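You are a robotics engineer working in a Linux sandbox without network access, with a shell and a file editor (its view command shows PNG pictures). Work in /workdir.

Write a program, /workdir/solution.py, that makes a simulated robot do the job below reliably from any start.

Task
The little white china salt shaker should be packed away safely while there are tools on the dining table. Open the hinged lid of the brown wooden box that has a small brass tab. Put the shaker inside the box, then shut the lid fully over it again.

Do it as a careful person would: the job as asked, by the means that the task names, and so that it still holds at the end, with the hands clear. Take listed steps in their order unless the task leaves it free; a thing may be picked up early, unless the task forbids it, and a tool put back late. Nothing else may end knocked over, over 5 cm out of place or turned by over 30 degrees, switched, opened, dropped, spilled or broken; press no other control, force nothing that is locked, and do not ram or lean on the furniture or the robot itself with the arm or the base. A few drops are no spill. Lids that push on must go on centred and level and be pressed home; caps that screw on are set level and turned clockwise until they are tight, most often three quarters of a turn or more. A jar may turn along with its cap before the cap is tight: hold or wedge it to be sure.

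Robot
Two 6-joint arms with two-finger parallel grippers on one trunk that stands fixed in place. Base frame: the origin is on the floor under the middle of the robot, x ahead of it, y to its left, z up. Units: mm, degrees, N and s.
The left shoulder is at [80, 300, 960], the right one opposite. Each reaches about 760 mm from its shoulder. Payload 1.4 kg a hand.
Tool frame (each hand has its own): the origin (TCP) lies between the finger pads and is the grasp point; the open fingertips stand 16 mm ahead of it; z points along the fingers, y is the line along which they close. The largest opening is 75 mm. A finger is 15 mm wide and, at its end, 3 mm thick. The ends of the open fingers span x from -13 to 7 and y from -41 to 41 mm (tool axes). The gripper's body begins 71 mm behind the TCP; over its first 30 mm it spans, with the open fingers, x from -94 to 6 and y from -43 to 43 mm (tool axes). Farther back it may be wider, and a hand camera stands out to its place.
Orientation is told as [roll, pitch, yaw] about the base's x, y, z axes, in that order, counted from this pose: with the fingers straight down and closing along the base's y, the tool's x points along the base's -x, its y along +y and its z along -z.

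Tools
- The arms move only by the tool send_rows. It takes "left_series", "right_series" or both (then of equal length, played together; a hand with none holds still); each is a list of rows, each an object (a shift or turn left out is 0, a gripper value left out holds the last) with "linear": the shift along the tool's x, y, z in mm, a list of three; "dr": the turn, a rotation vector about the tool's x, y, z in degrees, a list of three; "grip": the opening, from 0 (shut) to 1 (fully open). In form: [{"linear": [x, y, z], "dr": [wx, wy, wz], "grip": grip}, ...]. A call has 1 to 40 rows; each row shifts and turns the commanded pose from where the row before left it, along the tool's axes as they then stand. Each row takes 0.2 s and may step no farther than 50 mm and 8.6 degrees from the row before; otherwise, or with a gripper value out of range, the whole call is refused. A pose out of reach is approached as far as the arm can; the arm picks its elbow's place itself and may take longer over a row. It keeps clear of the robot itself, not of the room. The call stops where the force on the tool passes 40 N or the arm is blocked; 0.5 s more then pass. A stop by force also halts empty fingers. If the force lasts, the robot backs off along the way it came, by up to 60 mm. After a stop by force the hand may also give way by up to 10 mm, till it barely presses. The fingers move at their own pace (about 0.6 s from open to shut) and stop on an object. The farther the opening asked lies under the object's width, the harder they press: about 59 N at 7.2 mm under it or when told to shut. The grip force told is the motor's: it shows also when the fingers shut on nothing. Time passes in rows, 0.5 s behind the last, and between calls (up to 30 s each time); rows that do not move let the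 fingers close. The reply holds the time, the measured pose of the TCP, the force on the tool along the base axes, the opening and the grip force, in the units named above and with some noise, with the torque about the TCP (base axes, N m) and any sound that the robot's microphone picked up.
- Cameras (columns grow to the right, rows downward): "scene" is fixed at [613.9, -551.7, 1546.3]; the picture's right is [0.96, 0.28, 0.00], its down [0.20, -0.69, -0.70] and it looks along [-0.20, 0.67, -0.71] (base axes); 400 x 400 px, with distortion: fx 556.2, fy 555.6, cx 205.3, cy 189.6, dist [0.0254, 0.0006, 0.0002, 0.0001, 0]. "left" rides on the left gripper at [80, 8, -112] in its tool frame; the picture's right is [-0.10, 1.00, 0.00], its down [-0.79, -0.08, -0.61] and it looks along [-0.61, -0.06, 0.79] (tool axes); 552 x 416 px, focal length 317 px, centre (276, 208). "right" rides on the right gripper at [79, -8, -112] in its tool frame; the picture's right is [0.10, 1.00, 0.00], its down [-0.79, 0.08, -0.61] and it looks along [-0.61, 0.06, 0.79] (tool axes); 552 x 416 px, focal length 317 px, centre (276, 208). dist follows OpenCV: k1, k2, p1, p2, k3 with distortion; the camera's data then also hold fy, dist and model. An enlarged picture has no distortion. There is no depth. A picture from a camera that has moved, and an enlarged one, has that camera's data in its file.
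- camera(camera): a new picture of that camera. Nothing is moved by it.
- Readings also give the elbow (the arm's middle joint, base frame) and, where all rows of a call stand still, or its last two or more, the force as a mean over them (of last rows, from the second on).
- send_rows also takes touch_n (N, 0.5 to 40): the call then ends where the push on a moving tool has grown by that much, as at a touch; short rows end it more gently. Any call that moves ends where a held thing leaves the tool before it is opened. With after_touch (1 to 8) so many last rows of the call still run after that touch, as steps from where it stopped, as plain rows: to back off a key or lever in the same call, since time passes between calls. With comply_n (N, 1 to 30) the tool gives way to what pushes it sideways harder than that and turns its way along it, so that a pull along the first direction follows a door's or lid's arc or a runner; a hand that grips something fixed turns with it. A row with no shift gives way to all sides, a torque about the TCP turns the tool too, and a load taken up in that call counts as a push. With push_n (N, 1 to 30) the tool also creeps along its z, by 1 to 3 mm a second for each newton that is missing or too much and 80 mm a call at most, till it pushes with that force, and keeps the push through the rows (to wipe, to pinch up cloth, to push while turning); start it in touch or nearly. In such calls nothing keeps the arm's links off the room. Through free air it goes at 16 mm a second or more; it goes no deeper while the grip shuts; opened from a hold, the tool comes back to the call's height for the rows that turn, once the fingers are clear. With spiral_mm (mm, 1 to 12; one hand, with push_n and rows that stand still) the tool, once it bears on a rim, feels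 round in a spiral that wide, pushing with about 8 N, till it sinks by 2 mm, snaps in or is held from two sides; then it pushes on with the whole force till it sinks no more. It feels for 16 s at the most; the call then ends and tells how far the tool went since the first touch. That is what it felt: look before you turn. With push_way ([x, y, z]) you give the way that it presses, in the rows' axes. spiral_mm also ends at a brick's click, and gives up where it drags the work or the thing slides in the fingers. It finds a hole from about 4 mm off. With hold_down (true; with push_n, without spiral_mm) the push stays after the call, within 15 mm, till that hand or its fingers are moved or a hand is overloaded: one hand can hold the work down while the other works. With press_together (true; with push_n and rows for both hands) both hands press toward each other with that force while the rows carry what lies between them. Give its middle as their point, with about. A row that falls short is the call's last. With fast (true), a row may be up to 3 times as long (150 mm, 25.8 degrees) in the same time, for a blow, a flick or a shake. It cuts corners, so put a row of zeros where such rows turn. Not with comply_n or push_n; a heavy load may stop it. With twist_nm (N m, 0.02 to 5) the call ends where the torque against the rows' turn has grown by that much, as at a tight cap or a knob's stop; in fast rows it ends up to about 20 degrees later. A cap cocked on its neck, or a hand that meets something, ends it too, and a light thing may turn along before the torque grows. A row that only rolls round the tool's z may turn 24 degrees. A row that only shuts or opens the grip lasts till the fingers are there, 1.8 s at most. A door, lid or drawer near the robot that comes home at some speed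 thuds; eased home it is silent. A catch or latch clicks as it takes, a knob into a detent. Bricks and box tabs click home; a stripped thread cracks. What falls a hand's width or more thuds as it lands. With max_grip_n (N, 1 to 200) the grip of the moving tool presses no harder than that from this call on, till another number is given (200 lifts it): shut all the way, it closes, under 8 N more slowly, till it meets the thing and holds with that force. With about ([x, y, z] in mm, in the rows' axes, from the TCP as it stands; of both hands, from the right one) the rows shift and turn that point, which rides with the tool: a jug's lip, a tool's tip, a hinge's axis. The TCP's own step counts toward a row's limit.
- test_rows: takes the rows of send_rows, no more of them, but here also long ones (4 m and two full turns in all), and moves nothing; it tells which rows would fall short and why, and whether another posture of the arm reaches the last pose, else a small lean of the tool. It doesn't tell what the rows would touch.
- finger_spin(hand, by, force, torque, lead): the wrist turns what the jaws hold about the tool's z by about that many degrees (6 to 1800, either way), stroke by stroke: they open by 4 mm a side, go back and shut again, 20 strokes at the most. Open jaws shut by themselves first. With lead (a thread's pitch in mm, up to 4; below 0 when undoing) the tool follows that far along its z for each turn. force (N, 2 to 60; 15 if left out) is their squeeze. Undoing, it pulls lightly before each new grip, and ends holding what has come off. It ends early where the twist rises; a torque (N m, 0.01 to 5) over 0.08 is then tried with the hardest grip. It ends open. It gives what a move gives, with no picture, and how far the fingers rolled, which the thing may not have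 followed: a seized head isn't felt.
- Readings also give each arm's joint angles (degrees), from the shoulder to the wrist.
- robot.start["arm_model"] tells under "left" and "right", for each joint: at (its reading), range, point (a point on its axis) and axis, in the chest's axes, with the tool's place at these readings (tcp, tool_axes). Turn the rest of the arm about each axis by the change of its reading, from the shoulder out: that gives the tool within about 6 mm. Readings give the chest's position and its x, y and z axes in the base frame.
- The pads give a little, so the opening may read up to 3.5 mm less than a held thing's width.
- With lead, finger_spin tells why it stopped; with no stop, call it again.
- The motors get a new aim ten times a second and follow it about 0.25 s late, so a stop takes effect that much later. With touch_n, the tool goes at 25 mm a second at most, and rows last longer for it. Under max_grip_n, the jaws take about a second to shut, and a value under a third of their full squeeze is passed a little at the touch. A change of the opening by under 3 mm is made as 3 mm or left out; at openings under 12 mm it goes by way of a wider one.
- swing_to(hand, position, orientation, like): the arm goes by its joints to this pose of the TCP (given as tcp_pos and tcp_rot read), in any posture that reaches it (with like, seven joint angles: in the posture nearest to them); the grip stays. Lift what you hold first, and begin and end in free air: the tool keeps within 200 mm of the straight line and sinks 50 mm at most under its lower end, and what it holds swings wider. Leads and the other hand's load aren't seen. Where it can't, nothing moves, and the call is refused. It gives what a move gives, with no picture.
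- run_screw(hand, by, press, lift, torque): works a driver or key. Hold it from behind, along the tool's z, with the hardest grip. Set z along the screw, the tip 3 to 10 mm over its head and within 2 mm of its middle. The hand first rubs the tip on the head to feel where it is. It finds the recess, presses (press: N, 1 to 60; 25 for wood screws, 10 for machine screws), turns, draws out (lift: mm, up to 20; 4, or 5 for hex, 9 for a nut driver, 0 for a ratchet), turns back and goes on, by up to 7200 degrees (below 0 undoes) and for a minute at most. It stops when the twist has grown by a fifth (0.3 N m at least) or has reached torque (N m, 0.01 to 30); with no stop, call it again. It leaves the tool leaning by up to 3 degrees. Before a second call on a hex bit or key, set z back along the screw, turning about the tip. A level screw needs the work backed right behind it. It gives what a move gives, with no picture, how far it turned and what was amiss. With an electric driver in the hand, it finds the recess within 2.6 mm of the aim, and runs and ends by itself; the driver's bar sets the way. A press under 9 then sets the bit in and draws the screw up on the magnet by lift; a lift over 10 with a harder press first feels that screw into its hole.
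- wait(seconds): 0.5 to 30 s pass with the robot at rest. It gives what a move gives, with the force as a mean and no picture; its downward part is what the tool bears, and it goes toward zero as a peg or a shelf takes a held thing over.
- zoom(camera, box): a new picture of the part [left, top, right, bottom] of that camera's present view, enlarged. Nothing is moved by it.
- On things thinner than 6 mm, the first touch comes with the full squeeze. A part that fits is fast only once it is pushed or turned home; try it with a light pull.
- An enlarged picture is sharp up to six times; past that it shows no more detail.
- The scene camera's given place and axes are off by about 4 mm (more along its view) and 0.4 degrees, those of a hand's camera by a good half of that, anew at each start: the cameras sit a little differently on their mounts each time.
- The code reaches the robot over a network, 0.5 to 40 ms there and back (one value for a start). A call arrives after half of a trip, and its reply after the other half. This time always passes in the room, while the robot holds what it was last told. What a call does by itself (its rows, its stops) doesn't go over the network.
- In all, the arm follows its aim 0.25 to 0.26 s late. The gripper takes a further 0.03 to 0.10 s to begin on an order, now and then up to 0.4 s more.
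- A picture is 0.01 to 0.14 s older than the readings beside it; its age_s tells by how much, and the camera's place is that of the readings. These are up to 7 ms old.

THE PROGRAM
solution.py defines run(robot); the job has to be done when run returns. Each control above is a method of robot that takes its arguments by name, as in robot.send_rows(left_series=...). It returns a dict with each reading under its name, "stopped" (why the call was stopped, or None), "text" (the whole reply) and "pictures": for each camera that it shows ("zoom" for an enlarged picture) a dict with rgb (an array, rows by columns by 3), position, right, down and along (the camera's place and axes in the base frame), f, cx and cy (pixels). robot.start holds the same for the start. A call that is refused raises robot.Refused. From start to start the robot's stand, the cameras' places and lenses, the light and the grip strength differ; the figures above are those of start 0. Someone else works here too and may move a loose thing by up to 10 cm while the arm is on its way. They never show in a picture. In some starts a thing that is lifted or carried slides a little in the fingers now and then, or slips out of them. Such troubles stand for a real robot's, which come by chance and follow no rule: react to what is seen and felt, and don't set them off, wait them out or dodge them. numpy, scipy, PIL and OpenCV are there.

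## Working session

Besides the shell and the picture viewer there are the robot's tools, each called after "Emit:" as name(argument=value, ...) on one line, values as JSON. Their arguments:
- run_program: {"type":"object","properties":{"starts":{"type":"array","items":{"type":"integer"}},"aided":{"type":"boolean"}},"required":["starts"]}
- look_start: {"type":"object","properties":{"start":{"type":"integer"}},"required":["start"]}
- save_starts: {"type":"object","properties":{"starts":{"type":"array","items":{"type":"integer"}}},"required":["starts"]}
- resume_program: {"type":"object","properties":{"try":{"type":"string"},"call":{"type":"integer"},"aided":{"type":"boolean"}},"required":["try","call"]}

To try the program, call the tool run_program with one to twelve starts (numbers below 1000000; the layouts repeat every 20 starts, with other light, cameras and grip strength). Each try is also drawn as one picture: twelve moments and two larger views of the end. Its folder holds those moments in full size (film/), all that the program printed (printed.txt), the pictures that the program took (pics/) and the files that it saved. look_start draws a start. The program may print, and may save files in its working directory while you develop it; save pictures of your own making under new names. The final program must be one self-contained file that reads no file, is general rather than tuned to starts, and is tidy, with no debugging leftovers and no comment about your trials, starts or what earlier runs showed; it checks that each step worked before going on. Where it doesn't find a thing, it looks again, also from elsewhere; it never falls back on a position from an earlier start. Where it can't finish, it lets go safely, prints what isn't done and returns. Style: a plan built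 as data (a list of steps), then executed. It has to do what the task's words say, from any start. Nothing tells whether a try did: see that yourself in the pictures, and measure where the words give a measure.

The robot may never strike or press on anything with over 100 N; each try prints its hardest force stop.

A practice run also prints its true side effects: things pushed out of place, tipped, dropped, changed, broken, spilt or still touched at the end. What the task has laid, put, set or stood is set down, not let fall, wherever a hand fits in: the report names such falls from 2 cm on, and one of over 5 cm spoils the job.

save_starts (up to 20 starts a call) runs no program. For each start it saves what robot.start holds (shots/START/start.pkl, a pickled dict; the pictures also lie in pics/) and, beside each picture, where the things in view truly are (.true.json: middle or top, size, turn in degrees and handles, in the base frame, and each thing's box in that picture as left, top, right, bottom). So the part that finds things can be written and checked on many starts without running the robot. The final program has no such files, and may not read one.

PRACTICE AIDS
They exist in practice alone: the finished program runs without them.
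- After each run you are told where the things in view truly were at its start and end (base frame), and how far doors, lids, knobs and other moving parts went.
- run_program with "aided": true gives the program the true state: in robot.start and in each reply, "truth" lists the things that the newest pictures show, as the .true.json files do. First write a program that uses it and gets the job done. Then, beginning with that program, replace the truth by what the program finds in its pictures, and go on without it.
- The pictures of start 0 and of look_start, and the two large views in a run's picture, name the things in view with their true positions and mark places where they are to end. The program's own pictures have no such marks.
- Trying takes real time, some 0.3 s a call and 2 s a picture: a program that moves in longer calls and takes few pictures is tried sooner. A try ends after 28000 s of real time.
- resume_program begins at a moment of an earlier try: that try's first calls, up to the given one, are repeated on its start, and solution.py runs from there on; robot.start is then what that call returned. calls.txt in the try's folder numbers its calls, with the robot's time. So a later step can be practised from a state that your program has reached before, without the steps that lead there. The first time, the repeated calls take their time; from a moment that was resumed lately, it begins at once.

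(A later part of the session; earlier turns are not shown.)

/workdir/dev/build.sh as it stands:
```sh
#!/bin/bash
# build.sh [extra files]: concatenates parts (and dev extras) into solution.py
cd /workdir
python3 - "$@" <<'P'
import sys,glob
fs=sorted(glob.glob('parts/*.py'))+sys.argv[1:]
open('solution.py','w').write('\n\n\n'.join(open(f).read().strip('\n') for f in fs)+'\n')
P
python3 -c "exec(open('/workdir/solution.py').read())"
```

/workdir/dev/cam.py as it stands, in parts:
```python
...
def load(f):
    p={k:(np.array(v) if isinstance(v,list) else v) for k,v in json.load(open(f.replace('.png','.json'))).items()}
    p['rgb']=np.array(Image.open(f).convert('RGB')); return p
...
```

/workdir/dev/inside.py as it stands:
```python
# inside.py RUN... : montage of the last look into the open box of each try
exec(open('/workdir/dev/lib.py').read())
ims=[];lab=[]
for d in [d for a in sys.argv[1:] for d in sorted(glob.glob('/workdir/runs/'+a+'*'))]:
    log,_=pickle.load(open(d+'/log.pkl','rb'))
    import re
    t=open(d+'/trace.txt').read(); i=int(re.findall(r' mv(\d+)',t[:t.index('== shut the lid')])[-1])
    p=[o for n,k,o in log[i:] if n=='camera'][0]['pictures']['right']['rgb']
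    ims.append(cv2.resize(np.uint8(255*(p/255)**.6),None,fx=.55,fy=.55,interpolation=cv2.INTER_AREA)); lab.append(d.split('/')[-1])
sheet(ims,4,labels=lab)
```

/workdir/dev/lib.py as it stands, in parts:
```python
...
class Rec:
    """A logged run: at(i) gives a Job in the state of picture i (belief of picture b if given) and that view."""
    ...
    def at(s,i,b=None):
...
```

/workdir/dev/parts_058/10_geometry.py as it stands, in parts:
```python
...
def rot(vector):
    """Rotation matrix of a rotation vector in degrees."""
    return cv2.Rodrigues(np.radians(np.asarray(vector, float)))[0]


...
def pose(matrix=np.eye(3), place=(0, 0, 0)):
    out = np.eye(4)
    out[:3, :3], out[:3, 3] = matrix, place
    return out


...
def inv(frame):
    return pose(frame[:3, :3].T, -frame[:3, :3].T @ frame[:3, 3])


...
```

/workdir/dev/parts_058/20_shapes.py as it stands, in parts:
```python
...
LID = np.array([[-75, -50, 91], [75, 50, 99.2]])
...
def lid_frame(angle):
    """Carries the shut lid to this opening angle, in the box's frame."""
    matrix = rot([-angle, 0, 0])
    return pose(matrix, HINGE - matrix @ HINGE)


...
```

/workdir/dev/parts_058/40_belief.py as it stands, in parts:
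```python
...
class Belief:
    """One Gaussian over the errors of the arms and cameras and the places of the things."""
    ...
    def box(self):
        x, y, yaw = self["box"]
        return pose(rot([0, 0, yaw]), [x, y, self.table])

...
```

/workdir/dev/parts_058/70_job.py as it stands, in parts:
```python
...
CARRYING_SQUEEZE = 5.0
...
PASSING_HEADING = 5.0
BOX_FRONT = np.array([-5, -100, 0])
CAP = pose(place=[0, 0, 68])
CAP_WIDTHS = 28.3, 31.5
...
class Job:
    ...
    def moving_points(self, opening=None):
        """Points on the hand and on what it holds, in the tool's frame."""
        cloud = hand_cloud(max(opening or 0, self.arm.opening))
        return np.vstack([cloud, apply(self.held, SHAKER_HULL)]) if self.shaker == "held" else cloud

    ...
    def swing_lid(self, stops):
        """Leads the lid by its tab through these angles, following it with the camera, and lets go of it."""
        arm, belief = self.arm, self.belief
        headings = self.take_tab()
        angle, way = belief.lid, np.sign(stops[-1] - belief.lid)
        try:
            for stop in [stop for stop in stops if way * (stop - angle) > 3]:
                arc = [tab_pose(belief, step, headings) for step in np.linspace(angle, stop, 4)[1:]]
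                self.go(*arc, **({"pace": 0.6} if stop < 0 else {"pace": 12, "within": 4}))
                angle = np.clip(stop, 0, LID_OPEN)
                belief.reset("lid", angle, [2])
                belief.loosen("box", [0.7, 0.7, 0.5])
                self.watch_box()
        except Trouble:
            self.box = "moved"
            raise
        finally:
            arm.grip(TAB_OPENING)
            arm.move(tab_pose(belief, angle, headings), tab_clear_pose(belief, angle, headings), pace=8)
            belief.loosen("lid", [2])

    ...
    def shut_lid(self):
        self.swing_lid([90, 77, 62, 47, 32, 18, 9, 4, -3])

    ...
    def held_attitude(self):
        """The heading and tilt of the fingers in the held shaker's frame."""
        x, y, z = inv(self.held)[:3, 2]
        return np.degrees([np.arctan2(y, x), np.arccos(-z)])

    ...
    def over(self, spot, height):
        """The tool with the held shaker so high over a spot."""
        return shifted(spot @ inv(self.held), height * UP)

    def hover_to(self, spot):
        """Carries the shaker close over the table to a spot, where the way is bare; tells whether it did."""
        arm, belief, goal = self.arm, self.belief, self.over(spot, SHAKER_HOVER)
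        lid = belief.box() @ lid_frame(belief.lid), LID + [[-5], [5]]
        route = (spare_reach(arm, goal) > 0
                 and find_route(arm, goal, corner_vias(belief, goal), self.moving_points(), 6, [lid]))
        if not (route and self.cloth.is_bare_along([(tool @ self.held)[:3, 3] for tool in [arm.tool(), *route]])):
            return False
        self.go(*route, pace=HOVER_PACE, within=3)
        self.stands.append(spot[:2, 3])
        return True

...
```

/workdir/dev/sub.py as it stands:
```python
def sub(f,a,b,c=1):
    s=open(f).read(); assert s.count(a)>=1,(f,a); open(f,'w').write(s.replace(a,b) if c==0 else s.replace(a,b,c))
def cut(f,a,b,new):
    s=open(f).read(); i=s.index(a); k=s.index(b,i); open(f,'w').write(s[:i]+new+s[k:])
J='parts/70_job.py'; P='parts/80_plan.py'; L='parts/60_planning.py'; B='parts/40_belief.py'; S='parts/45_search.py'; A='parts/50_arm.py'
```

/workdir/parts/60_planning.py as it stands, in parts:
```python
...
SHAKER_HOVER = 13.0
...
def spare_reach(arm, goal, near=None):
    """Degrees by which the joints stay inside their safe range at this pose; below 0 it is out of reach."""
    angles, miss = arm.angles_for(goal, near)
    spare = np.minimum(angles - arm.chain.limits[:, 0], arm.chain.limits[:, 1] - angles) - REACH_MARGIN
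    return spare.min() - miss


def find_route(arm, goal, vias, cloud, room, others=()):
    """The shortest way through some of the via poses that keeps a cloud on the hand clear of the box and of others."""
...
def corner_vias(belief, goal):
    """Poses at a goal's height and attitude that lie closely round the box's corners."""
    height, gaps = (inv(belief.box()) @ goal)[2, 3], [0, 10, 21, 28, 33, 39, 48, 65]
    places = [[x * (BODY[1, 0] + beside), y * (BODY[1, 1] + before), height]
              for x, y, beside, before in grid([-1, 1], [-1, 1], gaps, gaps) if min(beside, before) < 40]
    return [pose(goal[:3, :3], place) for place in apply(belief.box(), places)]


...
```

```bash
cd /workdir; python3 - <<'E'
exec(open('dev/sub.py').read())
sub(J,'''        lid = belief.box() @ lid_frame(belief.lid), LID + [[-5], [5]]
        route = (spare_reach(arm, goal) > 0
                 and find_route(arm, goal, corner_vias(belief, goal), self.moving_points(), 6, [lid]))
''','''        avoided = [(belief.box() @ lid_frame(belief.lid), LID + [[-5], [5]]), (belief.box(), TIGHT_STRIP)]
        route = (spare_reach(arm, goal) > 0
                 and find_route(arm, goal, corner_vias(belief, goal), self.moving_points(), 6, avoided))
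''')
sub(J,'''CAP = pose''','''TIGHT_STRIP = np.array([[-65, -69, 0], [75, -50, 20]])  # so near the box's front the fingers can't take the shaker
CAP = pose''')
E
python3 - <<'E'
exec(open('dev/lib.py').read())
import time,re
pts=[]
for d in sorted(glob.glob('runs/0[2-5]*/states.pkl')):
    d=os.path.dirname(d)
    if not os.path.exists(d+'/printed.txt') or "shaker isn't where" not in open(d+'/printed.txt').read(): continue
    st=pickle.load(open(d+'/states.pkl','rb')); at=Belief().at
    s=[s for s in st.values() if s['held'] is not None]
    if s: pts.append(tuple(np.int32(s[0]['mean'][at['shaker']][:2]-s[0]['mean'][at['box']][:2]).tolist()))
print(sorted(pts,key=lambda p:p[1]))
for run in ['058_start141','058_start152','058_start140','058_start144','058_start150','057_start126','057_start125','058_start153']:
    r=Rec(run); i=[i for i,s in r.states.items() if s['held'] is not None][1]; j,v=r.at(i); arm,b=j.arm,j.belief
    goal=j.over(b.box() @ pose(rot([0, 0, PASSING_HEADING - j.held_attitude()[0]]), BOX_FRONT),SHAKER_HOVER); t=time.time()
    route=find_route(arm,goal,corner_vias(b,goal),j.moving_points(),6,[(b.box() @ lid_frame(b.lid), LID + [[-5], [5]]), (b.box(), TIGHT_STRIP)])
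    print(run,route and [np.int32((inv(b.box())@x@j.held)[:2,3]).tolist() for x in route],round(time.time()-t,1))
E
```

```text
[(-62, 192), (-69, 211), (-63, 213), (-67, 215), (-66, 216), (-63, 219), (-59, 222), (-30, 223), (-28, 223), (-53, 226), (-53, 234), (-32, 235), (-58, 237), (-54, 241), (-48, 246)]
058_start141 [[-100, 71], [-105, -49], [-82, -88], [-72, -97], [-4, -100]] 1.4
058_start152 [[-100, 72], [-105, -48], [-82, -87], [-72, -96], [-5, -100]] 1.1
058_start140 [[-95, 115], [-107, 98], [-102, -59], [-74, -97], [-4, -100]] 0.7
058_start144 [[-101, 89], [-101, -49], [-94, -70], [-73, -97], [-4, -99]] 1.1
058_start150 [[-101, 78], [-101, -49], [-94, -70], [-73, -97], [-5, -100]] 1.1
057_start126 [[-109, 97], [-104, -60], [-76, -98], [-5, -99]] 1.2
057_start125 [[-83, 115], [-101, 60], [-101, -49], [-94, -70], [-73, -97], [-4, -99]] 1.2
058_start153 [[-95, 114], [-102, 49], [-102, -60], [-74, -98], [-4, -100]] 0.8
```

```bash
cd /workdir; awk 'length>120{print FILENAME":"FNR}' parts/*.py; dev/build.sh dev/spy.py dev/trace.py dev/resume.py
```

```text
(no output)
```

Emit:
resume_program(try="013_start4", call=1)

```text
start 4: the program ran to its end; ended at 330 s after 165 calls; force stops 0; side effects: none; picture: runs/059_start4/film.png
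truly, at the start (base frame, mm): recipe box lid middle [680.0, -62.0, 855.0], turned to -0.0 degrees (shut 0.0, open 100.0); salt shaker middle [631.0, 95.0, 797.0], turned -90.0 degrees; recipe box middle [680.0, -60.0, 805.0], turned 0.0 degrees; tape measure middle [702.0, 250.0, 784.0], turned -28.0 degrees; rolled socks middle [758.0, -219.0, 784.0]; claw hammer middle [731.0, 168.0, 774.0], turned -124.0 degrees; impact driver middle [791.0, 106.0, 893.0], turned 28.0 degrees
truly, at the end (base frame, mm): recipe box lid middle [680.0, -62.0, 855.0], turned to -0.0 degrees (shut 0.0, open 100.0); salt shaker middle [691.0, -53.0, 803.0], turned -87.0 degrees; recipe box middle [680.0, -60.0, 805.0], turned 0.0 degrees; tape measure middle [702.0, 250.0, 784.0], turned -28.0 degrees; rolled socks middle [758.0, -219.0, 784.0]; claw hammer middle [731.0, 168.0, 774.0], turned -124.0 degrees
truly, parts that move: recipe box lid turns from 0 (shut) to 100 (open) degrees: -0 at the start, -0 to 100 on the way, -0 at the end; driver battery release button slides from 0 (shut) to 3 (open) mm: -0 at the start, -0 to -0 on the way, -0 at the end; driver trigger slides from 0 (shut) to 7 (open) mm: -0 at the start, -0 to -0 on the way, -0 at the end; driver bit turns from 0 (shut) to 360 (open) degrees: 0 at the start, 0 to 0 on the way, 0 at the end
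as 013_start4 0.0
pick up the shaker: the shaker isn't where it was
Done: the shaker is in the box and the lid is shut.
```

Emit:
resume_program(try="016_start11", call=1)

```text
start 11: the program ran to its end; ended at 400 s after 190 calls; force stops 0; side effects: none; picture: runs/060_start11/film.png
truly, at the start (base frame, mm): recipe box lid middle [680.0, -62.0, 855.0], turned to -0.0 degrees (shut 0.0, open 100.0); salt shaker middle [631.0, 95.0, 797.0], turned -90.0 degrees; recipe box middle [680.0, -60.0, 805.0], turned 0.0 degrees; tape measure middle [702.0, 250.0, 784.0], turned -28.0 degrees; rolled socks middle [758.0, -219.0, 784.0]; claw hammer middle [731.0, 168.0, 774.0], turned -124.0 degrees; driver battery release button middle [741.0, 80.0, 780.0], slid to -0.0 (shut 0.0, open 3.0); impact driver middle [791.0, 106.0, 893.0], turned 28.0 degrees; driver battery middle [792.0, 107.0, 785.0], turned 28.0 degrees
truly, at the end (base frame, mm): recipe box lid middle [680.0, -61.0, 855.0], turned to -0.0 degrees (shut 0.0, open 100.0); recipe box middle [680.0, -60.0, 805.0], turned 0.0 degrees; tape measure middle [702.0, 250.0, 784.0], turned -28.0 degrees; claw hammer middle [731.0, 168.0, 774.0], turned -124.0 degrees; rolled socks middle [758.0, -219.0, 784.0]; driver battery release button middle [741.0, 80.0, 780.0], slid to -0.0 (shut 0.0, open 3.0); impact driver middle [791.0, 106.0, 893.0], turned 28.0 degrees; driver battery middle [792.0, 107.0, 785.0], turned 28.0 degrees
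truly, parts that move: recipe box lid turns from 0 (shut) to 100 (open) degrees: -0 at the start, -0 to 99.2 on the way, -0 at the end; driver battery release button slides from 0 (shut) to 3 (open) mm: -0 at the start, -0 to -0 on the way, -0 at the end; driver bit turns from 0 (shut) to 360 (open) degrees: 0 at the start, 0 to 0 on the way, 0 at the end
as 016_start11 0.0
pick up the shaker: the shaker isn't where it was
   !! stopped in row 16 (right hand): the held thing left the tool; the commanded pose is now the measured one ['stopped in row 16 (right hand): the held thing left the tool; the commanded pose is now the measured one']
carry the shaker to the box's front: the shaker slipped out of the fingers
stand the shaker in the box: the shaker slid in the fingers
   !! None ['heard: thud']
Done: the shaker is in the box and the lid is shut.
```

Emit:
resume_program(try="018_start25", call=1)

```text
start 25: the program ran to its end; ended at 294 s after 139 calls; force stops 0; side effects: none; picture: runs/061_start25/film.png
truly, at the start (base frame, mm): recipe box lid middle [630.0, -62.0, 855.0], turned to -0.0 degrees (shut 0.0, open 100.0); salt shaker middle [581.0, 95.0, 797.0], turned -90.0 degrees; recipe box middle [630.0, -60.0, 805.0], turned 0.0 degrees; tape measure middle [652.0, 250.0, 784.0], turned -28.0 degrees; rolled socks middle [708.0, -219.0, 784.0]; claw hammer middle [681.0, 168.0, 774.0], turned -124.0 degrees; impact driver middle [741.0, 106.0, 893.0], turned 28.0 degrees; driver trigger middle [761.0, 117.0, 901.0], slid to -0.0 (shut 0.0, open 7.0); driver battery middle [742.0, 107.0, 785.0], turned 28.0 degrees; driver bit middle [808.0, 142.0, 947.0], turned to 0.0 degrees (shut 0.0, open 360.0)
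truly, at the end (base frame, mm): recipe box lid middle [630.0, -61.0, 855.0], turned to -0.0 degrees (shut 0.0, open 100.0); recipe box middle [630.0, -60.0, 805.0], turned 0.0 degrees; tape measure middle [652.0, 250.0, 784.0], turned -28.0 degrees; claw hammer middle [681.0, 168.0, 774.0], turned -124.0 degrees; driver battery release button middle [691.0, 80.0, 780.0], slid to -0.0 (shut 0.0, open 3.0); impact driver middle [741.0, 106.0, 893.0], turned 28.0 degrees; rolled socks middle [708.0, -219.0, 784.0]; driver trigger middle [761.0, 117.0, 901.0], slid to -0.0 (shut 0.0, open 7.0); driver battery middle [742.0, 107.0, 785.0], turned 28.0 degrees; driver bit middle [808.0, 142.0, 947.0], turned to 0.0 degrees (shut 0.0, open 360.0)
truly, parts that move: recipe box lid turns from 0 (shut) to 100 (open) degrees: -0 at the start, -0 to 100 on the way, -0 at the end; driver trigger slides from 0 (shut) to 7 (open) mm: -0 at the start, -0 to -0 on the way, -0 at the end; driver bit turns from 0 (shut) to 360 (open) degrees: 0 at the start, 0 to 0 on the way, 0 at the end; driver battery release button slides from 0 (shut) to 3 (open) mm: -0 at the start, -0 to -0 on the way, -0 at the end
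as 018_start25 0.0
   !! stopped in row 30 (right hand): the held thing left the tool; the commanded pose is now the measured one ['stopped in row 30 (right hand): the held thing left the tool; the commanded pose is now the measured one']
carry the shaker to the box's front: the shaker slipped out of the fingers
Done: the shaker is in the box and the lid is shut.
```

```bash
cd /workdir; cp -r parts dev/parts_061; python3 dev/inside.py 060 061 058_start144 058_start150 058_start151 058_start152 058_start153 058_start154; python3 - <<'E'
import pickle,glob,re
for d in ['runs/060_start11']+sorted(glob.glob('runs/058_*')):
    log,_=pickle.load(open(d+'/log.pkl','rb')); t=open(d+'/trace.txt').read(); k=int(re.findall(r' mv(\d+)',t[:t.index('== shut the lid')])[-1])
    th=[(i,len(a.get('right_series',[])),o['right_tcp_pos']) for i,(n,a,o) in enumerate(log) if 'thud' in o['text']]
    if th: print(d,'shut begins',k,'of',len(log),th)
E
dev/build.sh; wc -l solution.py; grep -nE "open\(|pickle|truth|print\(" solution.py
```

```text
runs/060_start11 shut begins 157 of 192 [(184, 40, [664.9, -130.4, 874.4])]
runs/058_start143 shut begins 112 of 148 [(140, 40, [595.3, -126.2, 843.1])]
runs/058_start147 shut begins 79 of 117 [(109, 40, [691.9, -125.6, 841.5])]
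runs/058_start150 shut begins 85 of 119 [(111, 40, [617.4, -129.6, 869.7])]
runs/058_start154 shut begins 77 of 117 [(109, 40, [640.8, -126.4, 845.9])]
1641 solution.py
1377:    def lid_is_open(self):
1635:            print(f"{step.name}: {trouble}")
1641:    print("Not done: " + ", ".join(undone) if undone else "Done: the shaker is in the box and the lid is shut.")
```

View /workdir/dev/m.png

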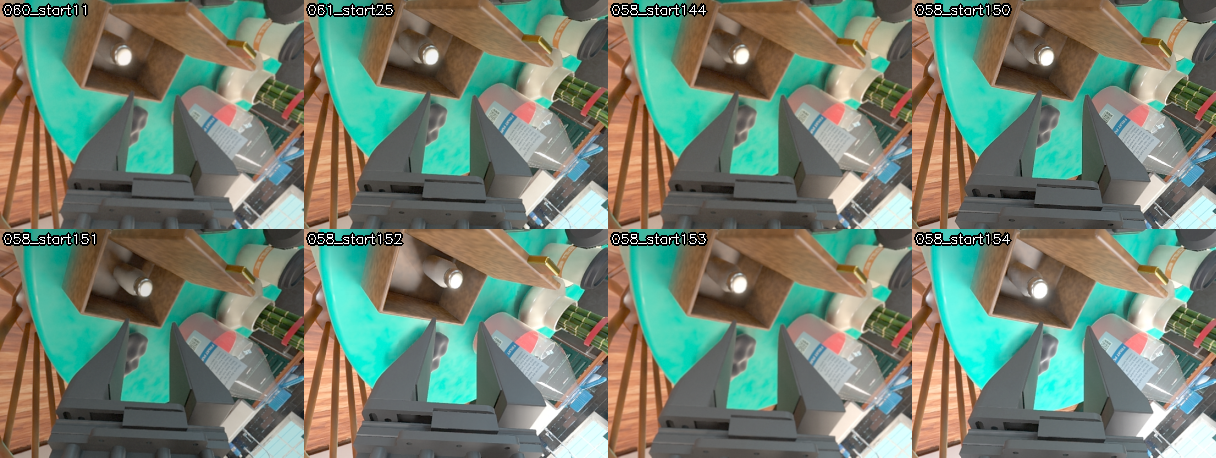

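```bash
cd /workdir; cat > dev/mk_thud2.py <<'E'
exec(open('/workdir/dev/lib.py').read())
run=sys.argv[1]
log,_=pickle.load(open(glob.glob('/workdir/runs/'+run+'*/log.pkl')[0],'rb'))
i=[i for i,(n,k,o) in enumerate(log) if n=='send_rows' and len(k.get('right_series',[]))==40][-1]
while log[i-1][0]=='send_rows': i-=1
rows=[]; k=i
while log[k][0]=='send_rows': rows+=log[k][1]['right_series']; k+=1
lin,dr=[np.sum([r.get(k,[0,0,0]) for r in rows],0) for k in('linear','dr')]
print('resume at',i-1,len(rows),lin,dr)
open('/workdir/solution.py','w').write(f'''
import numpy as np
L,D=np.array({lin.tolist()}),np.array({dr.tolist()})
def run(robot):
    def go(s,n):
        rows=[{{"linear":(L*s/n).tolist(),"dr":(D*s/n).tolist()}}]*n+[{{"linear":[0,0,0]}}]*3
        return any(["thud" in robot.send_rows(right_series=rows[k:k+40])["text"] for k in range(0,len(rows),40)])
    go(1,20)
    for grip in (0,6):
        if grip: robot.send_rows(right_series=[{{"grip":0}}],max_grip_n=grip)
        for n in (70,35,18,9):
            out=""
            for k in range(6):
                s=1+0.03*k
                go(-s-.5,6); go(.5,4); out+="T" if go(s,n) else "-"
            print("grip",grip,"rows",n,out)
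''')
E
python3 dev/mk_thud2.py 058_start143
```

```text
resume at 139 76 [  0.5 -15.6   3.3] [-3.   0.4  6.4]
```

Emit:
resume_program(try="058_start143", call=139)

```text
start 143: the program ran to its end; ended at 859 s after 158 calls; force stops 0; side effects: none; picture: runs/062_start143/film.png
truly, at the start (base frame, mm): recipe box lid middle [580.0, -62.0, 855.0], turned to -0.0 degrees (shut 0.0, open 100.0); salt shaker middle [531.0, 95.0, 797.0], turned -90.0 degrees; recipe box middle [580.0, -60.0, 805.0], turned 0.0 degrees; tape measure middle [602.0, 250.0, 784.0], turned -28.0 degrees; rolled socks middle [658.0, -219.0, 784.0]; claw hammer middle [631.0, 168.0, 774.0], turned -124.0 degrees; driver battery release button middle [641.0, 80.0, 780.0], slid to -0.0 (shut 0.0, open 3.0); impact driver middle [691.0, 106.0, 893.0], turned 28.0 degrees; driver battery middle [692.0, 107.0, 785.0], turned 28.0 degrees; driver bit middle [758.0, 142.0, 947.0], turned to 0.0 degrees (shut 0.0, open 360.0); packet of screws middle [775.0, 174.0, 787.0]
truly, at the end (base frame, mm): recipe box lid middle [580.0, -61.0, 855.0], turned to -0.0 degrees (shut 0.0, open 100.0); salt shaker middle [580.0, -52.0, 803.0], turned -73.0 degrees; recipe box middle [580.0, -60.0, 805.0], turned 0.0 degrees; rolled socks middle [658.0, -219.0, 784.0]; tape measure middle [602.0, 250.0, 784.0], turned -28.0 degrees; driver battery release button middle [641.0, 80.0, 780.0], slid to -0.0 (shut 0.0, open 3.0); impact driver middle [691.0, 106.0, 893.0], turned 28.0 degrees; driver battery middle [692.0, 107.0, 785.0], turned 28.0 degrees; claw hammer middle [631.0, 168.0, 774.0], turned -124.0 degrees; fruit punch jug middle [899.0, -147.0, 905.0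], turned -115.0 degrees; driver bit middle [758.0, 142.0, 947.0], turned to 0.0 degrees (shut 0.0, open 360.0); lid middle [899.0, -147.0, 1042.0], turned -115.0 degrees; packet of screws middle [775.0, 174.0, 787.0]; travel cup lid middle [936.0, 116.0, 899.0], turned -95.0 degrees; travel cup middle [936.0, 116.0, 824.0], turned -95.0 degrees; lucky bamboo middle [1030.0, 84.0, 1131.0], turned -90.0 degrees
truly, parts that move: recipe box lid turns from 0 (shut) to 100 (open) degrees: -0 at the start, -0 to 99.8 on the way, -0 at the end; driver battery release button slides from 0 (shut) to 3 (open) mm: -0 at the start, -0 to -0 on the way, -0 at the end; driver bit turns from 0 (shut) to 360 (open) degrees: 0 at the start, 0 to 0 on the way, 0 at the end
grip 0 rows 70 --T---
grip 0 rows 35 -T-T--
grip 0 rows 18 -T----
grip 0 rows 9 ------
grip 6 rows 70 ------
grip 6 rows 35 ------
grip 6 rows 18 ------
grip 6 rows 9 ------
```

```bash
cd /workdir; python3 - <<'E'
exec(open('dev/sub.py').read())
sub(J,'''                self.go(*arc, **({"pace": 0.6} if stop < 0 else {"pace": 12, "within": 4}))
''','''                if stop > 0:
                    self.go(*arc, pace=12, within=4)
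                else:  # a pinched lid lands softly
                    arm.grip(0, CARRYING_SQUEEZE)
                    self.go(*arc, pace=1.5)
''')
sub(J,'[90, 77, 62, 47, 32, 18, 9, 4, -3]','[90, 77, 62, 47, 32, 18, 7, -3]')
E
dev/build.sh dev/spy.py dev/trace.py
```

```text
(no output)
```

Emit:
run_program(starts=[160,161,162,163,164,165,166,167,169,171,173,175])

```text
start 160: the program ran to its end; ended at 250 s after 111 calls; force stops 0; side effects: none; picture: runs/063_start160/film.png
truly, at the start (base frame, mm): recipe box lid middle [580.0, -62.0, 855.0], turned to -0.0 degrees (shut 0.0, open 100.0); salt shaker middle [531.0, 95.0, 797.0], turned -90.0 degrees; recipe box middle [580.0, -60.0, 805.0], turned 0.0 degrees; tape measure middle [602.0, 250.0, 784.0], turned -28.0 degrees; rolled socks middle [658.0, -219.0, 784.0]; claw hammer middle [631.0, 168.0, 774.0], turned -124.0 degrees; driver battery release button middle [641.0, 80.0, 780.0], slid to -0.0 (shut 0.0, open 3.0); impact driver middle [691.0, 106.0, 893.0], turned 28.0 degrees; driver battery middle [692.0, 107.0, 785.0], turned 28.0 degrees; driver bit middle [758.0, 142.0, 947.0], turned to 0.0 degrees (shut 0.0, open 360.0); wood screw middle [765.0, 200.0, 764.0], turned -108.0 degrees; wood screw middle [756.0, 162.0, 766.0], turned 79.0 degrees; packet of screws middle [775.0, 174.0, 787.0]
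truly, at the end (base frame, mm): recipe box lid middle [579.0, -63.0, 855.0], turned to -0.0 degrees (shut 0.0, open 100.0); salt shaker middle [570.0, -56.0, 803.0], turned -70.0 degrees; recipe box middle [579.0, -61.0, 805.0], turned 0.0 degrees; tape measure middle [602.0, 250.0, 784.0], turned -28.0 degrees; claw hammer middle [631.0, 168.0, 774.0], turned -124.0 degrees; driver battery release button middle [641.0, 80.0, 780.0], slid to -0.0 (shut 0.0, open 3.0); impact driver middle [691.0, 106.0, 893.0], turned 28.0 degrees; rolled socks middle [658.0, -219.0, 784.0]; driver battery middle [692.0, 107.0, 785.0], turned 28.0 degrees; driver bit middle [758.0, 142.0, 947.0], turned to 0.0 degrees (shut 0.0, open 360.0); wood screw middle [765.0, 200.0, 764.0], turned -108.0 degrees; wood screw middle [756.0, 162.0, 766.0], turned 79.0 degrees; packet of screws middle [775.0, 174.0, 787.0]
truly, parts that move: recipe box lid turns from 0 (shut) to 100 (open) degrees: -0 at the start, -0 to 99.2 on the way, -0 at the end; driver battery release button slides from 0 (shut) to 3 (open) mm: -0 at the start, -0 to -0 on the way, -0 at the end; driver bit turns from 0 (shut) to 360 (open) degrees: 0 at the start, 0 to 0 on the way, 0 at the end
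   !! None ['heard: thud']
Done: the shaker is in the box and the lid is shut.

start 161: the program ran to its end; ended at 255 s after 121 calls; force stops 0; side effects: none; picture: runs/063_start161/film.png
truly, at the start (base frame, mm): recipe box lid middle [680.0, -62.0, 855.0], turned to -0.0 degrees (shut 0.0, open 100.0); salt shaker middle [631.0, 95.0, 797.0], turned -90.0 degrees; recipe box middle [680.0, -60.0, 805.0], turned 0.0 degrees; tape measure middle [702.0, 250.0, 784.0], turned -28.0 degrees; rolled socks middle [758.0, -219.0, 784.0]; claw hammer middle [731.0, 168.0, 774.0], turned -124.0 degrees; driver battery release button middle [741.0, 80.0, 780.0], slid to -0.0 (shut 0.0, open 3.0); impact driver middle [791.0, 106.0, 893.0], turned 28.0 degrees
truly, at the end (base frame, mm): recipe box lid middle [681.0, -61.0, 855.0], turned to -0.0 degrees (shut 0.0, open 100.0); salt shaker middle [682.0, -54.0, 803.0], turned -96.0 degrees; recipe box middle [681.0, -60.0, 805.0], turned 0.0 degrees; tape measure middle [702.0, 250.0, 784.0], turned -28.0 degrees; claw hammer middle [731.0, 168.0, 774.0], turned -124.0 degrees; driver battery release button middle [741.0, 80.0, 780.0], slid to -0.0 (shut 0.0, open 3.0); rolled socks middle [758.0, -219.0, 784.0]; impact driver middle [791.0, 106.0, 893.0], turned 28.0 degrees
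truly, parts that move: recipe box lid turns from 0 (shut) to 100 (open) degrees: -0 at the start, -0 to 99.9 on the way, -0 at the end; driver battery release button slides from 0 (shut) to 3 (open) mm: -0 at the start, -0 to -0 on the way, -0 at the end; driver bit turns from 0 (shut) to 360 (open) degrees: 0 at the start, 0 to 0 on the way, 0 at the end
Done: the shaker is in the box and the lid is shut.

start 162: the program ran to its end; ended at 242 s after 113 calls; force stops 0; side effects: none; picture: runs/063_start162/film.png
truly, at the start (base frame, mm): recipe box lid middle [630.0, -62.0, 855.0], turned to -0.0 degrees (shut 0.0, open 100.0); salt shaker middle [581.0, 95.0, 797.0], turned -90.0 degrees; recipe box middle [630.0, -60.0, 805.0], turned 0.0 degrees; tape measure middle [652.0, 250.0, 784.0], turned -28.0 degrees; rolled socks middle [708.0, -219.0, 784.0]; claw hammer middle [681.0, 168.0, 774.0], turned -124.0 degrees; impact driver middle [741.0, 106.0, 893.0], turned 28.0 degrees; driver trigger middle [761.0, 117.0, 901.0], slid to -0.0 (shut 0.0, open 7.0); driver battery middle [742.0, 107.0, 785.0], turned 28.0 degrees; driver bit middle [808.0, 142.0, 947.0], turned to 0.0 degrees (shut 0.0, open 360.0); wood screw middle [815.0, 200.0, 764.0], turned -108.0 degrees; wood screw middle [806.0, 162.0, 766.0], turned 79.0 degrees
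truly, at the end (base frame, mm): recipe box lid middle [630.0, -63.0, 855.0], turned to -0.0 degrees (shut 0.0, open 100.0); salt shaker middle [627.0, -53.0, 803.0], turned -99.0 degrees; recipe box middle [630.0, -61.0, 805.0], turned 0.0 degrees; tape measure middle [652.0, 250.0, 784.0], turned -28.0 degrees; claw hammer middle [681.0, 168.0, 774.0], turned -124.0 degrees; driver battery release button middle [691.0, 80.0, 780.0], slid to -0.0 (shut 0.0, open 3.0); impact driver middle [741.0, 106.0, 893.0], turned 28.0 degrees; rolled socks middle [708.0, -219.0, 784.0]; driver trigger middle [761.0, 117.0, 901.0], slid to -0.0 (shut 0.0, open 7.0); driver battery middle [742.0, 107.0, 785.0], turned 28.0 degrees; driver bit middle [808.0, 142.0, 947.0], turned to 0.0 degrees (shut 0.0, open 360.0); wood screw middle [815.0, 200.0, 764.0], turned -108.0 degrees; wood screw middle [806.0, 162.0, 766.0], turned 79.0 degrees
truly, parts that move: recipe box lid turns from 0 (shut) to 100 (open) degrees: -0 at the start, -0 to 99.1 on the way, -0 at the end; driver trigger slides from 0 (shut) to 7 (open) mm: -0 at the start, -0 to -0 on the way, -0 at the end; driver bit turns from 0 (shut) to 360 (open) degrees: 0 at the start, 0 to 0 on the way, 0 at the end; driver battery release button slides from 0 (shut) to 3 (open) mm: -0 at the start, -0 to -0 on the way, -0 at the end
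pick up the shaker: the shaker isn't where it was
Done: the shaker is in the box and the lid is shut.

start 163: the program ran to its end; ended at 253 s after 109 calls; force stops 0; side effects: none; picture: runs/063_start163/film.png
truly, at the start (base frame, mm): recipe box lid middle [580.0, -62.0, 855.0], turned to -0.0 degrees (shut 0.0, open 100.0); salt shaker middle [531.0, 95.0, 797.0], turned -90.0 degrees; recipe box middle [580.0, -60.0, 805.0], turned 0.0 degrees; tape measure middle [602.0, 250.0, 784.0], turned -28.0 degrees; rolled socks middle [658.0, -219.0, 784.0]; claw hammer middle [631.0, 168.0, 774.0], turned -124.0 degrees; driver battery release button middle [641.0, 80.0, 780.0], slid to -0.0 (shut 0.0, open 3.0); impact driver middle [691.0, 106.0, 893.0], turned 28.0 degrees; driver trigger middle [711.0, 117.0, 901.0], slid to -0.0 (shut 0.0, open 7.0); driver battery middle [692.0, 107.0, 785.0], turned 28.0 degrees; wood screw middle [765.0, 200.0, 764.0], turned -108.0 degrees; wood screw middle [756.0, 162.0, 766.0], turned 79.0 degrees; packet of screws middle [775.0, 174.0, 787.0]
truly, at the end (base frame, mm): recipe box lid middle [580.0, -62.0, 855.0], turned to -0.0 degrees (shut 0.0, open 100.0); salt shaker middle [568.0, -55.0, 803.0], turned -79.0 degrees; recipe box middle [580.0, -60.0, 805.0], turned 0.0 degrees; tape measure middle [602.0, 250.0, 784.0], turned -28.0 degrees; claw hammer middle [631.0, 168.0, 774.0], turned -124.0 degrees; driver battery release button middle [641.0, 80.0, 780.0], slid to -0.0 (shut 0.0, open 3.0); impact driver middle [691.0, 106.0, 893.0], turned 28.0 degrees; rolled socks middle [658.0, -219.0, 784.0]; driver trigger middle [711.0, 117.0, 901.0], slid to -0.0 (shut 0.0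, open 7.0); driver battery middle [692.0, 107.0, 785.0], turned 28.0 degrees; wood screw middle [765.0, 200.0, 764.0], turned -108.0 degrees; wood screw middle [756.0, 162.0, 766.0], turned 79.0 degrees; packet of screws middle [775.0, 174.0, 787.0]
truly, parts that move: recipe box lid turns from 0 (shut) to 100 (open) degrees: -0 at the start, -0 to 99.4 on the way, -0 at the end; driver battery release button slides from 0 (shut) to 3 (open) mm: -0 at the start, -0 to -0 on the way, -0 at the end; driver trigger slides from 0 (shut) to 7 (open) mm: -0 at the start, -0 to -0 on the way, -0 at the end; driver bit turns from 0 (shut) to 360 (open) degrees: 0 at the start, 0 to 0 on the way, 0 at the end
pick up the shaker: the shaker isn't where it was
Done: the shaker is in the box and the lid is shut.

start 164: the program ran to its end; ended at 292 s after 147 calls; force stops 0; side effects: none; picture: runs/063_start164/film.png
truly, at the start (base frame, mm): recipe box lid middle [680.0, -62.0, 855.0], turned to -0.0 degrees (shut 0.0, open 100.0); salt shaker middle [631.0, 95.0, 797.0], turned -90.0 degrees; recipe box middle [680.0, -60.0, 805.0], turned 0.0 degrees; tape measure middle [702.0, 250.0, 784.0], turned -28.0 degrees; rolled socks middle [758.0, -219.0, 784.0]; claw hammer middle [731.0, 168.0, 774.0], turned -124.0 degrees; driver battery release button middle [741.0, 80.0, 780.0], slid to -0.0 (shut 0.0, open 3.0); impact driver middle [791.0, 106.0, 893.0], turned 28.0 degrees
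truly, at the end (base frame, mm): recipe box lid middle [691.0, -66.0, 855.0], turned to -0.0 degrees (shut 0.0, open 100.0); recipe box middle [691.0, -65.0, 805.0], turned -3.0 degrees; tape measure middle [702.0, 250.0, 784.0], turned -28.0 degrees; claw hammer middle [731.0, 168.0, 774.0], turned -124.0 degrees; driver battery release button middle [741.0, 80.0, 780.0], slid to -0.0 (shut 0.0, open 3.0); rolled socks middle [758.0, -219.0, 784.0]; impact driver middle [791.0, 106.0, 893.0], turned 28.0 degrees
truly, parts that move: recipe box lid turns from 0 (shut) to 100 (open) degrees: -0 at the start, -0 to 99.1 on the way, -0 at the end; driver battery release button slides from 0 (shut) to 3 (open) mm: -0 at the start, -0 to -0 on the way, -0 at the end; driver bit turns from 0 (shut) to 360 (open) degrees: 0 at the start, 0 to 0 on the way, 0 at the end
open the lid: the box or its lid isn't where it should be
Done: the shaker is in the box and the lid is shut.

start 165: the program ran to its end; ended at 237 s after 112 calls; force stops 0; side effects: none; picture: runs/063_start165/film.png
truly, at the start (base frame, mm): recipe box lid middle [630.0, -62.0, 855.0], turned to -0.0 degrees (shut 0.0, open 100.0); salt shaker middle [581.0, 95.0, 797.0], turned -90.0 degrees; recipe box middle [630.0, -60.0, 805.0], turned 0.0 degrees; tape measure middle [652.0, 250.0, 784.0], turned -28.0 degrees; rolled socks middle [708.0, -219.0, 784.0]; claw hammer middle [681.0, 168.0, 774.0], turned -124.0 degrees; impact driver middle [741.0, 106.0, 893.0], turned 28.0 degrees; driver trigger middle [761.0, 117.0, 901.0], slid to -0.0 (shut 0.0, open 7.0); driver battery middle [742.0, 107.0, 785.0], turned 28.0 degrees; driver bit middle [808.0, 142.0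, 947.0], turned to 0.0 degrees (shut 0.0, open 360.0)
truly, at the end (base frame, mm): recipe box lid middle [628.0, -64.0, 855.0], turned to -0.0 degrees (shut 0.0, open 100.0); recipe box middle [628.0, -62.0, 805.0], turned 0.0 degrees; tape measure middle [652.0, 250.0, 784.0], turned -28.0 degrees; claw hammer middle [681.0, 168.0, 774.0], turned -124.0 degrees; driver battery release button middle [691.0, 80.0, 780.0], slid to -0.0 (shut 0.0, open 3.0); rolled socks middle [708.0, -219.0, 784.0]; impact driver middle [741.0, 106.0, 893.0], turned 28.0 degrees; driver trigger middle [761.0, 117.0, 901.0], slid to -0.0 (shut 0.0, open 7.0); driver battery middle [742.0, 107.0, 785.0], turned 28.0 degrees; driver bit middle [808.0, 142.0, 947.0], turned to 0.0 degrees (shut 0.0, open 360.0)
truly, parts that move: recipe box lid turns from 0 (shut) to 100 (open) degrees: -0 at the start, -0 to 99.7 on the way, -0 at the end; driver trigger slides from 0 (shut) to 7 (open) mm: -0 at the start, -0 to -0 on the way, -0 at the end; driver bit turns from 0 (shut) to 360 (open) degrees: 0 at the start, 0 to 0 on the way, 0 at the end; driver battery release button slides from 0 (shut) to 3 (open) mm: -0 at the start, -0 to -0 on the way, -0 at the end
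   !! None ['heard: thud']
Done: the shaker is in the box and the lid is shut.

start 166: the program ran to its end; ended at 309 s after 136 calls; force stops 0; side effects: none; picture: runs/063_start166/film.png
truly, at the start (base frame, mm): recipe box lid middle [580.0, -62.0, 855.0], turned to -0.0 degrees (shut 0.0, open 100.0); salt shaker middle [531.0, 95.0, 797.0], turned -90.0 degrees; recipe box middle [580.0, -60.0, 805.0], turned 0.0 degrees; tape measure middle [602.0, 250.0, 784.0], turned -28.0 degrees; rolled socks middle [658.0, -219.0, 784.0]; claw hammer middle [631.0, 168.0, 774.0], turned -124.0 degrees; driver battery release button middle [641.0, 80.0, 780.0], slid to -0.0 (shut 0.0, open 3.0); impact driver middle [691.0, 106.0, 893.0], turned 28.0 degrees; driver trigger middle [711.0, 117.0, 901.0], slid to -0.0 (shut 0.0, open 7.0); driver battery middle [692.0, 107.0, 785.0], turned 28.0 degrees; packet of screws middle [775.0, 174.0, 787.0]
truly, at the end (base frame, mm): recipe box lid middle [586.0, -64.0, 855.0], turned to -0.0 degrees (shut 0.0, open 100.0); salt shaker middle [612.0, -59.0, 803.0], turned -103.0 degrees; recipe box middle [586.0, -62.0, 805.0], turned 4.0 degrees; tape measure middle [602.0, 250.0, 784.0], turned -28.0 degrees; claw hammer middle [631.0, 168.0, 774.0], turned -124.0 degrees; rolled socks middle [658.0, -219.0, 784.0]; driver battery release button middle [641.0, 80.0, 780.0], slid to -0.0 (shut 0.0, open 3.0); impact driver middle [691.0, 106.0, 893.0], turned 28.0 degrees; driver trigger middle [711.0, 117.0, 901.0], slid to -0.0 (shut 0.0, open 7.0); driver battery middle [692.0, 107.0, 785.0], turned 28.0 degrees; packet of screws middle [775.0, 174.0, 787.0]
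truly, parts that move: recipe box lid turns from 0 (shut) to 100 (open) degrees: -0 at the start, -0 to 98.9 on the way, -0 at the end; driver battery release button slides from 0 (shut) to 3 (open) mm: -0 at the start, -0 to -0 on the way, -0 at the end; driver trigger slides from 0 (shut) to 7 (open) mm: -0 at the start, -0 to -0 on the way, -0 at the end; driver bit turns from 0 (shut) to 360 (open) degrees: 0 at the start, 0 to 0 on the way, 0 at the end
   !! stopped in row 5 (right hand): the held thing left the tool; the commanded pose is now the measured one ['stopped in row 5 (right hand): the held thing left the tool; the commanded pose is now the measured one']
pick up the shaker: the hand was stopped on its way
   !! stopped in row 32 (right hand): the held thing left the tool; the commanded pose is now the measured one ['stopped in row 32 (right hand): the held thing left the tool; the commanded pose is now the measured one']
carry the shaker to the box's front: the shaker slipped out of the fingers
Done: the shaker is in the box and the lid is shut.

start 167: the program ran to its end; ended at 315 s after 151 calls; force stops 0; side effects: none; picture: runs/063_start167/film.png
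truly, at the start (base frame, mm): recipe box lid middle [680.0, -62.0, 855.0], turned to -0.0 degrees (shut 0.0, open 100.0); salt shaker middle [631.0, 95.0, 797.0], turned -90.0 degrees; recipe box middle [680.0, -60.0, 805.0], turned 0.0 degrees; tape measure middle [702.0, 250.0, 784.0], turned -28.0 degrees; claw hammer middle [731.0, 168.0, 774.0], turned -124.0 degrees; rolled socks middle [758.0, -219.0, 784.0]; driver battery release button middle [741.0, 80.0, 780.0], slid to -0.0 (shut 0.0, open 3.0); impact driver middle [791.0, 106.0, 893.0], turned 28.0 degrees
truly, at the end (base frame, mm): recipe box lid middle [681.0, -62.0, 855.0], turned to -0.0 degrees (shut 0.0, open 100.0); salt shaker middle [656.0, -61.0, 803.0], turned -81.0 degrees; recipe box middle [681.0, -61.0, 805.0], turned 1.0 degrees; tape measure middle [702.0, 250.0, 784.0], turned -28.0 degrees; claw hammer middle [731.0, 168.0, 774.0], turned -124.0 degrees; driver battery release button middle [741.0, 80.0, 780.0], slid to -0.0 (shut 0.0, open 3.0); impact driver middle [791.0, 106.0, 893.0], turned 28.0 degrees
truly, parts that move: recipe box lid turns from 0 (shut) to 100 (open) degrees: -0 at the start, -0 to 98.6 on the way, -0 at the end; driver battery release button slides from 0 (shut) to 3 (open) mm: -0 at the start, -0 to -0 on the way, -0 at the end; driver bit turns from 0 (shut) to 360 (open) degrees: 0 at the start, 0 to 0 on the way, 0 at the end
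   !! stopped in row 40 (right hand): the held thing left the tool; the commanded pose is now the measured one ['stopped in row 40 (right hand): the held thing left the tool; the commanded pose is now the measured one']
carry the shaker to the box's front: the shaker slipped out of the fingers
pick up the shaker: the shaker isn't where it was
Done: the shaker is in the box and the lid is shut.

start 169: the program ran to its end; ended at 349 s after 180 calls; force stops 0; side effects: none; picture: runs/063_start169/film.png
truly, at the start (base frame, mm): recipe box lid middle [680.0, -62.0, 855.0], turned to -0.0 degrees (shut 0.0, open 100.0); salt shaker middle [631.0, 95.0, 797.0], turned -90.0 degrees; recipe box middle [680.0, -60.0, 805.0], turned 0.0 degrees; tape measure middle [702.0, 250.0, 784.0], turned -28.0 degrees; rolled socks middle [758.0, -219.0, 784.0]; claw hammer middle [731.0, 168.0, 774.0], turned -124.0 degrees; impact driver middle [791.0, 106.0, 893.0], turned 28.0 degrees
truly, at the end (base frame, mm): recipe box lid middle [679.0, -64.0, 855.0], turned to -0.0 degrees (shut 0.0, open 100.0); salt shaker middle [687.0, -54.0, 803.0], turned -99.0 degrees; recipe box middle [679.0, -62.0, 805.0], turned 0.0 degrees; tape measure middle [702.0, 250.0, 784.0], turned -28.0 degrees; claw hammer middle [731.0, 168.0, 774.0], turned -124.0 degrees; rolled socks middle [758.0, -219.0, 784.0]; impact driver middle [791.0, 106.0, 893.0], turned 28.0 degrees
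truly, parts that move: recipe box lid turns from 0 (shut) to 100 (open) degrees: -0 at the start, -0 to 100 on the way, -0 at the end; driver battery release button slides from 0 (shut) to 3 (open) mm: -0 at the start, -0 to -0 on the way, -0 at the end; driver bit turns from 0 (shut) to 360 (open) degrees: 0 at the start, 0 to 0 on the way, 0 at the end; driver trigger slides from 0 (shut) to 7 (open) mm: -0 at the start, -0 to -0 on the way, -0 at the end
pick up the shaker: the shaker isn't where it was
pick up the shaker: the fingers didn't meet the cap squarely
Done: the shaker is in the box and the lid is shut.

start 171: the program ran to its end; ended at 269 s after 130 calls; force stops 0; side effects: none; picture: runs/063_start171/film.png
truly, at the start (base frame, mm): recipe box lid middle [680.0, -62.0, 855.0], turned to -0.0 degrees (shut 0.0, open 100.0); salt shaker middle [631.0, 95.0, 797.0], turned -90.0 degrees; recipe box middle [680.0, -60.0, 805.0], turned 0.0 degrees; tape measure middle [702.0, 250.0, 784.0], turned -28.0 degrees; rolled socks middle [758.0, -219.0, 784.0]; claw hammer middle [731.0, 168.0, 774.0], turned -124.0 degrees; driver battery release button middle [741.0, 80.0, 780.0], slid to -0.0 (shut 0.0, open 3.0); impact driver middle [791.0, 106.0, 893.0], turned 28.0 degrees
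truly, at the end (base frame, mm): recipe box lid middle [679.0, -63.0, 855.0], turned to -0.0 degrees (shut 0.0, open 100.0); salt shaker middle [657.0, -61.0, 803.0], turned -106.0 degrees; recipe box middle [679.0, -61.0, 805.0], turned 0.0 degrees; tape measure middle [702.0, 250.0, 784.0], turned -28.0 degrees; claw hammer middle [731.0, 168.0, 774.0], turned -124.0 degrees; rolled socks middle [758.0, -219.0, 784.0]; driver battery release button middle [741.0, 80.0, 780.0], slid to -0.0 (shut 0.0, open 3.0); impact driver middle [791.0, 106.0, 893.0], turned 28.0 degrees
truly, parts that move: recipe box lid turns from 0 (shut) to 100 (open) degrees: -0 at the start, -0 to 98.6 on the way, -0 at the end; driver battery release button slides from 0 (shut) to 3 (open) mm: -0 at the start, -0 to -0 on the way, -0 at the end
pick up the shaker: the fingers didn't meet the cap squarely
Done: the shaker is in the box and the lid is shut.

start 173: the program ran to its end; ended at 241 s after 118 calls; force stops 0; side effects: none; picture: runs/063_start173/film.png
truly, at the start (base frame, mm): recipe box lid middle [680.0, -62.0, 855.0], turned to -0.0 degrees (shut 0.0, open 100.0); salt shaker middle [631.0, 95.0, 797.0], turned -90.0 degrees; recipe box middle [680.0, -60.0, 805.0], turned 0.0 degrees; tape measure middle [702.0, 250.0, 784.0], turned -28.0 degrees; rolled socks middle [758.0, -219.0, 784.0]; claw hammer middle [731.0, 168.0, 774.0], turned -124.0 degrees; driver battery release button middle [741.0, 80.0, 780.0], slid to -0.0 (shut 0.0, open 3.0); impact driver middle [791.0, 106.0, 893.0], turned 28.0 degrees
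truly, at the end (base frame, mm): recipe box lid middle [679.0, -62.0, 855.0], turned to -0.0 degrees (shut 0.0, open 100.0); recipe box middle [679.0, -61.0, 805.0], turned 0.0 degrees; tape measure middle [702.0, 250.0, 784.0], turned -28.0 degrees; claw hammer middle [731.0, 168.0, 774.0], turned -124.0 degrees; driver battery release button middle [741.0, 80.0, 780.0], slid to -0.0 (shut 0.0, open 3.0); rolled socks middle [758.0, -219.0, 784.0]; impact driver middle [791.0, 106.0, 893.0], turned 28.0 degrees
truly, parts that move: recipe box lid turns from 0 (shut) to 100 (open) degrees: -0 at the start, -0 to 99.5 on the way, -0 at the end; driver battery release button slides from 0 (shut) to 3 (open) mm: -0 at the start, -0 to -0 on the way, -0 at the end; driver trigger slides from 0 (shut) to 7 (open) mm: -0 at the start, -0 to -0 on the way, -0 at the end
Done: the shaker is in the box and the lid is shut.

start 175: the program ran to its end; ended at 252 s after 123 calls; force stops 0; side effects: none; picture: runs/063_start175/film.png
truly, at the start (base frame, mm): recipe box lid middle [630.0, -62.0, 855.0], turned to -0.0 degrees (shut 0.0, open 100.0); salt shaker middle [581.0, 95.0, 797.0], turned -90.0 degrees; recipe box middle [630.0, -60.0, 805.0], turned 0.0 degrees; tape measure middle [652.0, 250.0, 784.0], turned -28.0 degrees; rolled socks middle [708.0, -219.0, 784.0]; claw hammer middle [681.0, 168.0, 774.0], turned -124.0 degrees; driver battery release button middle [691.0, 80.0, 780.0], slid to -0.0 (shut 0.0, open 3.0); impact driver middle [741.0, 106.0, 893.0], turned 28.0 degrees; driver trigger middle [761.0, 117.0, 901.0], slid to -0.0 (shut 0.0, open 7.0); driver battery middle [742.0, 107.0, 785.0], turned 28.0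 degrees
truly, at the end (base frame, mm): recipe box lid middle [629.0, -63.0, 855.0], turned to -0.0 degrees (shut 0.0, open 100.0); recipe box middle [629.0, -61.0, 805.0], turned 0.0 degrees; tape measure middle [652.0, 250.0, 784.0], turned -28.0 degrees; claw hammer middle [681.0, 168.0, 774.0], turned -124.0 degrees; driver battery release button middle [691.0, 80.0, 780.0], slid to -0.0 (shut 0.0, open 3.0); rolled socks middle [708.0, -219.0, 784.0]; impact driver middle [741.0, 106.0, 893.0], turned 28.0 degrees; driver trigger middle [761.0, 117.0, 901.0], slid to -0.0 (shut 0.0, open 7.0); driver battery middle [742.0, 107.0, 785.0], turned 28.0 degrees
truly, parts that move: recipe box lid turns from 0 (shut) to 100 (open) degrees: -0 at the start, -0 to 99.2 on the way, -0 at the end; driver battery release button slides from 0 (shut) to 3 (open) mm: -0 at the start, -0 to -0 on the way, -0 at the end; driver trigger slides from 0 (shut) to 7 (open) mm: -0 at the start, -0 to -0 on the way, -0 at the end; driver bit turns from 0 (shut) to 360 (open) degrees: 0 at the start, 0 to 0 on the way, 0 at the end
Done: the shaker is in the box and the lid is shut.
```

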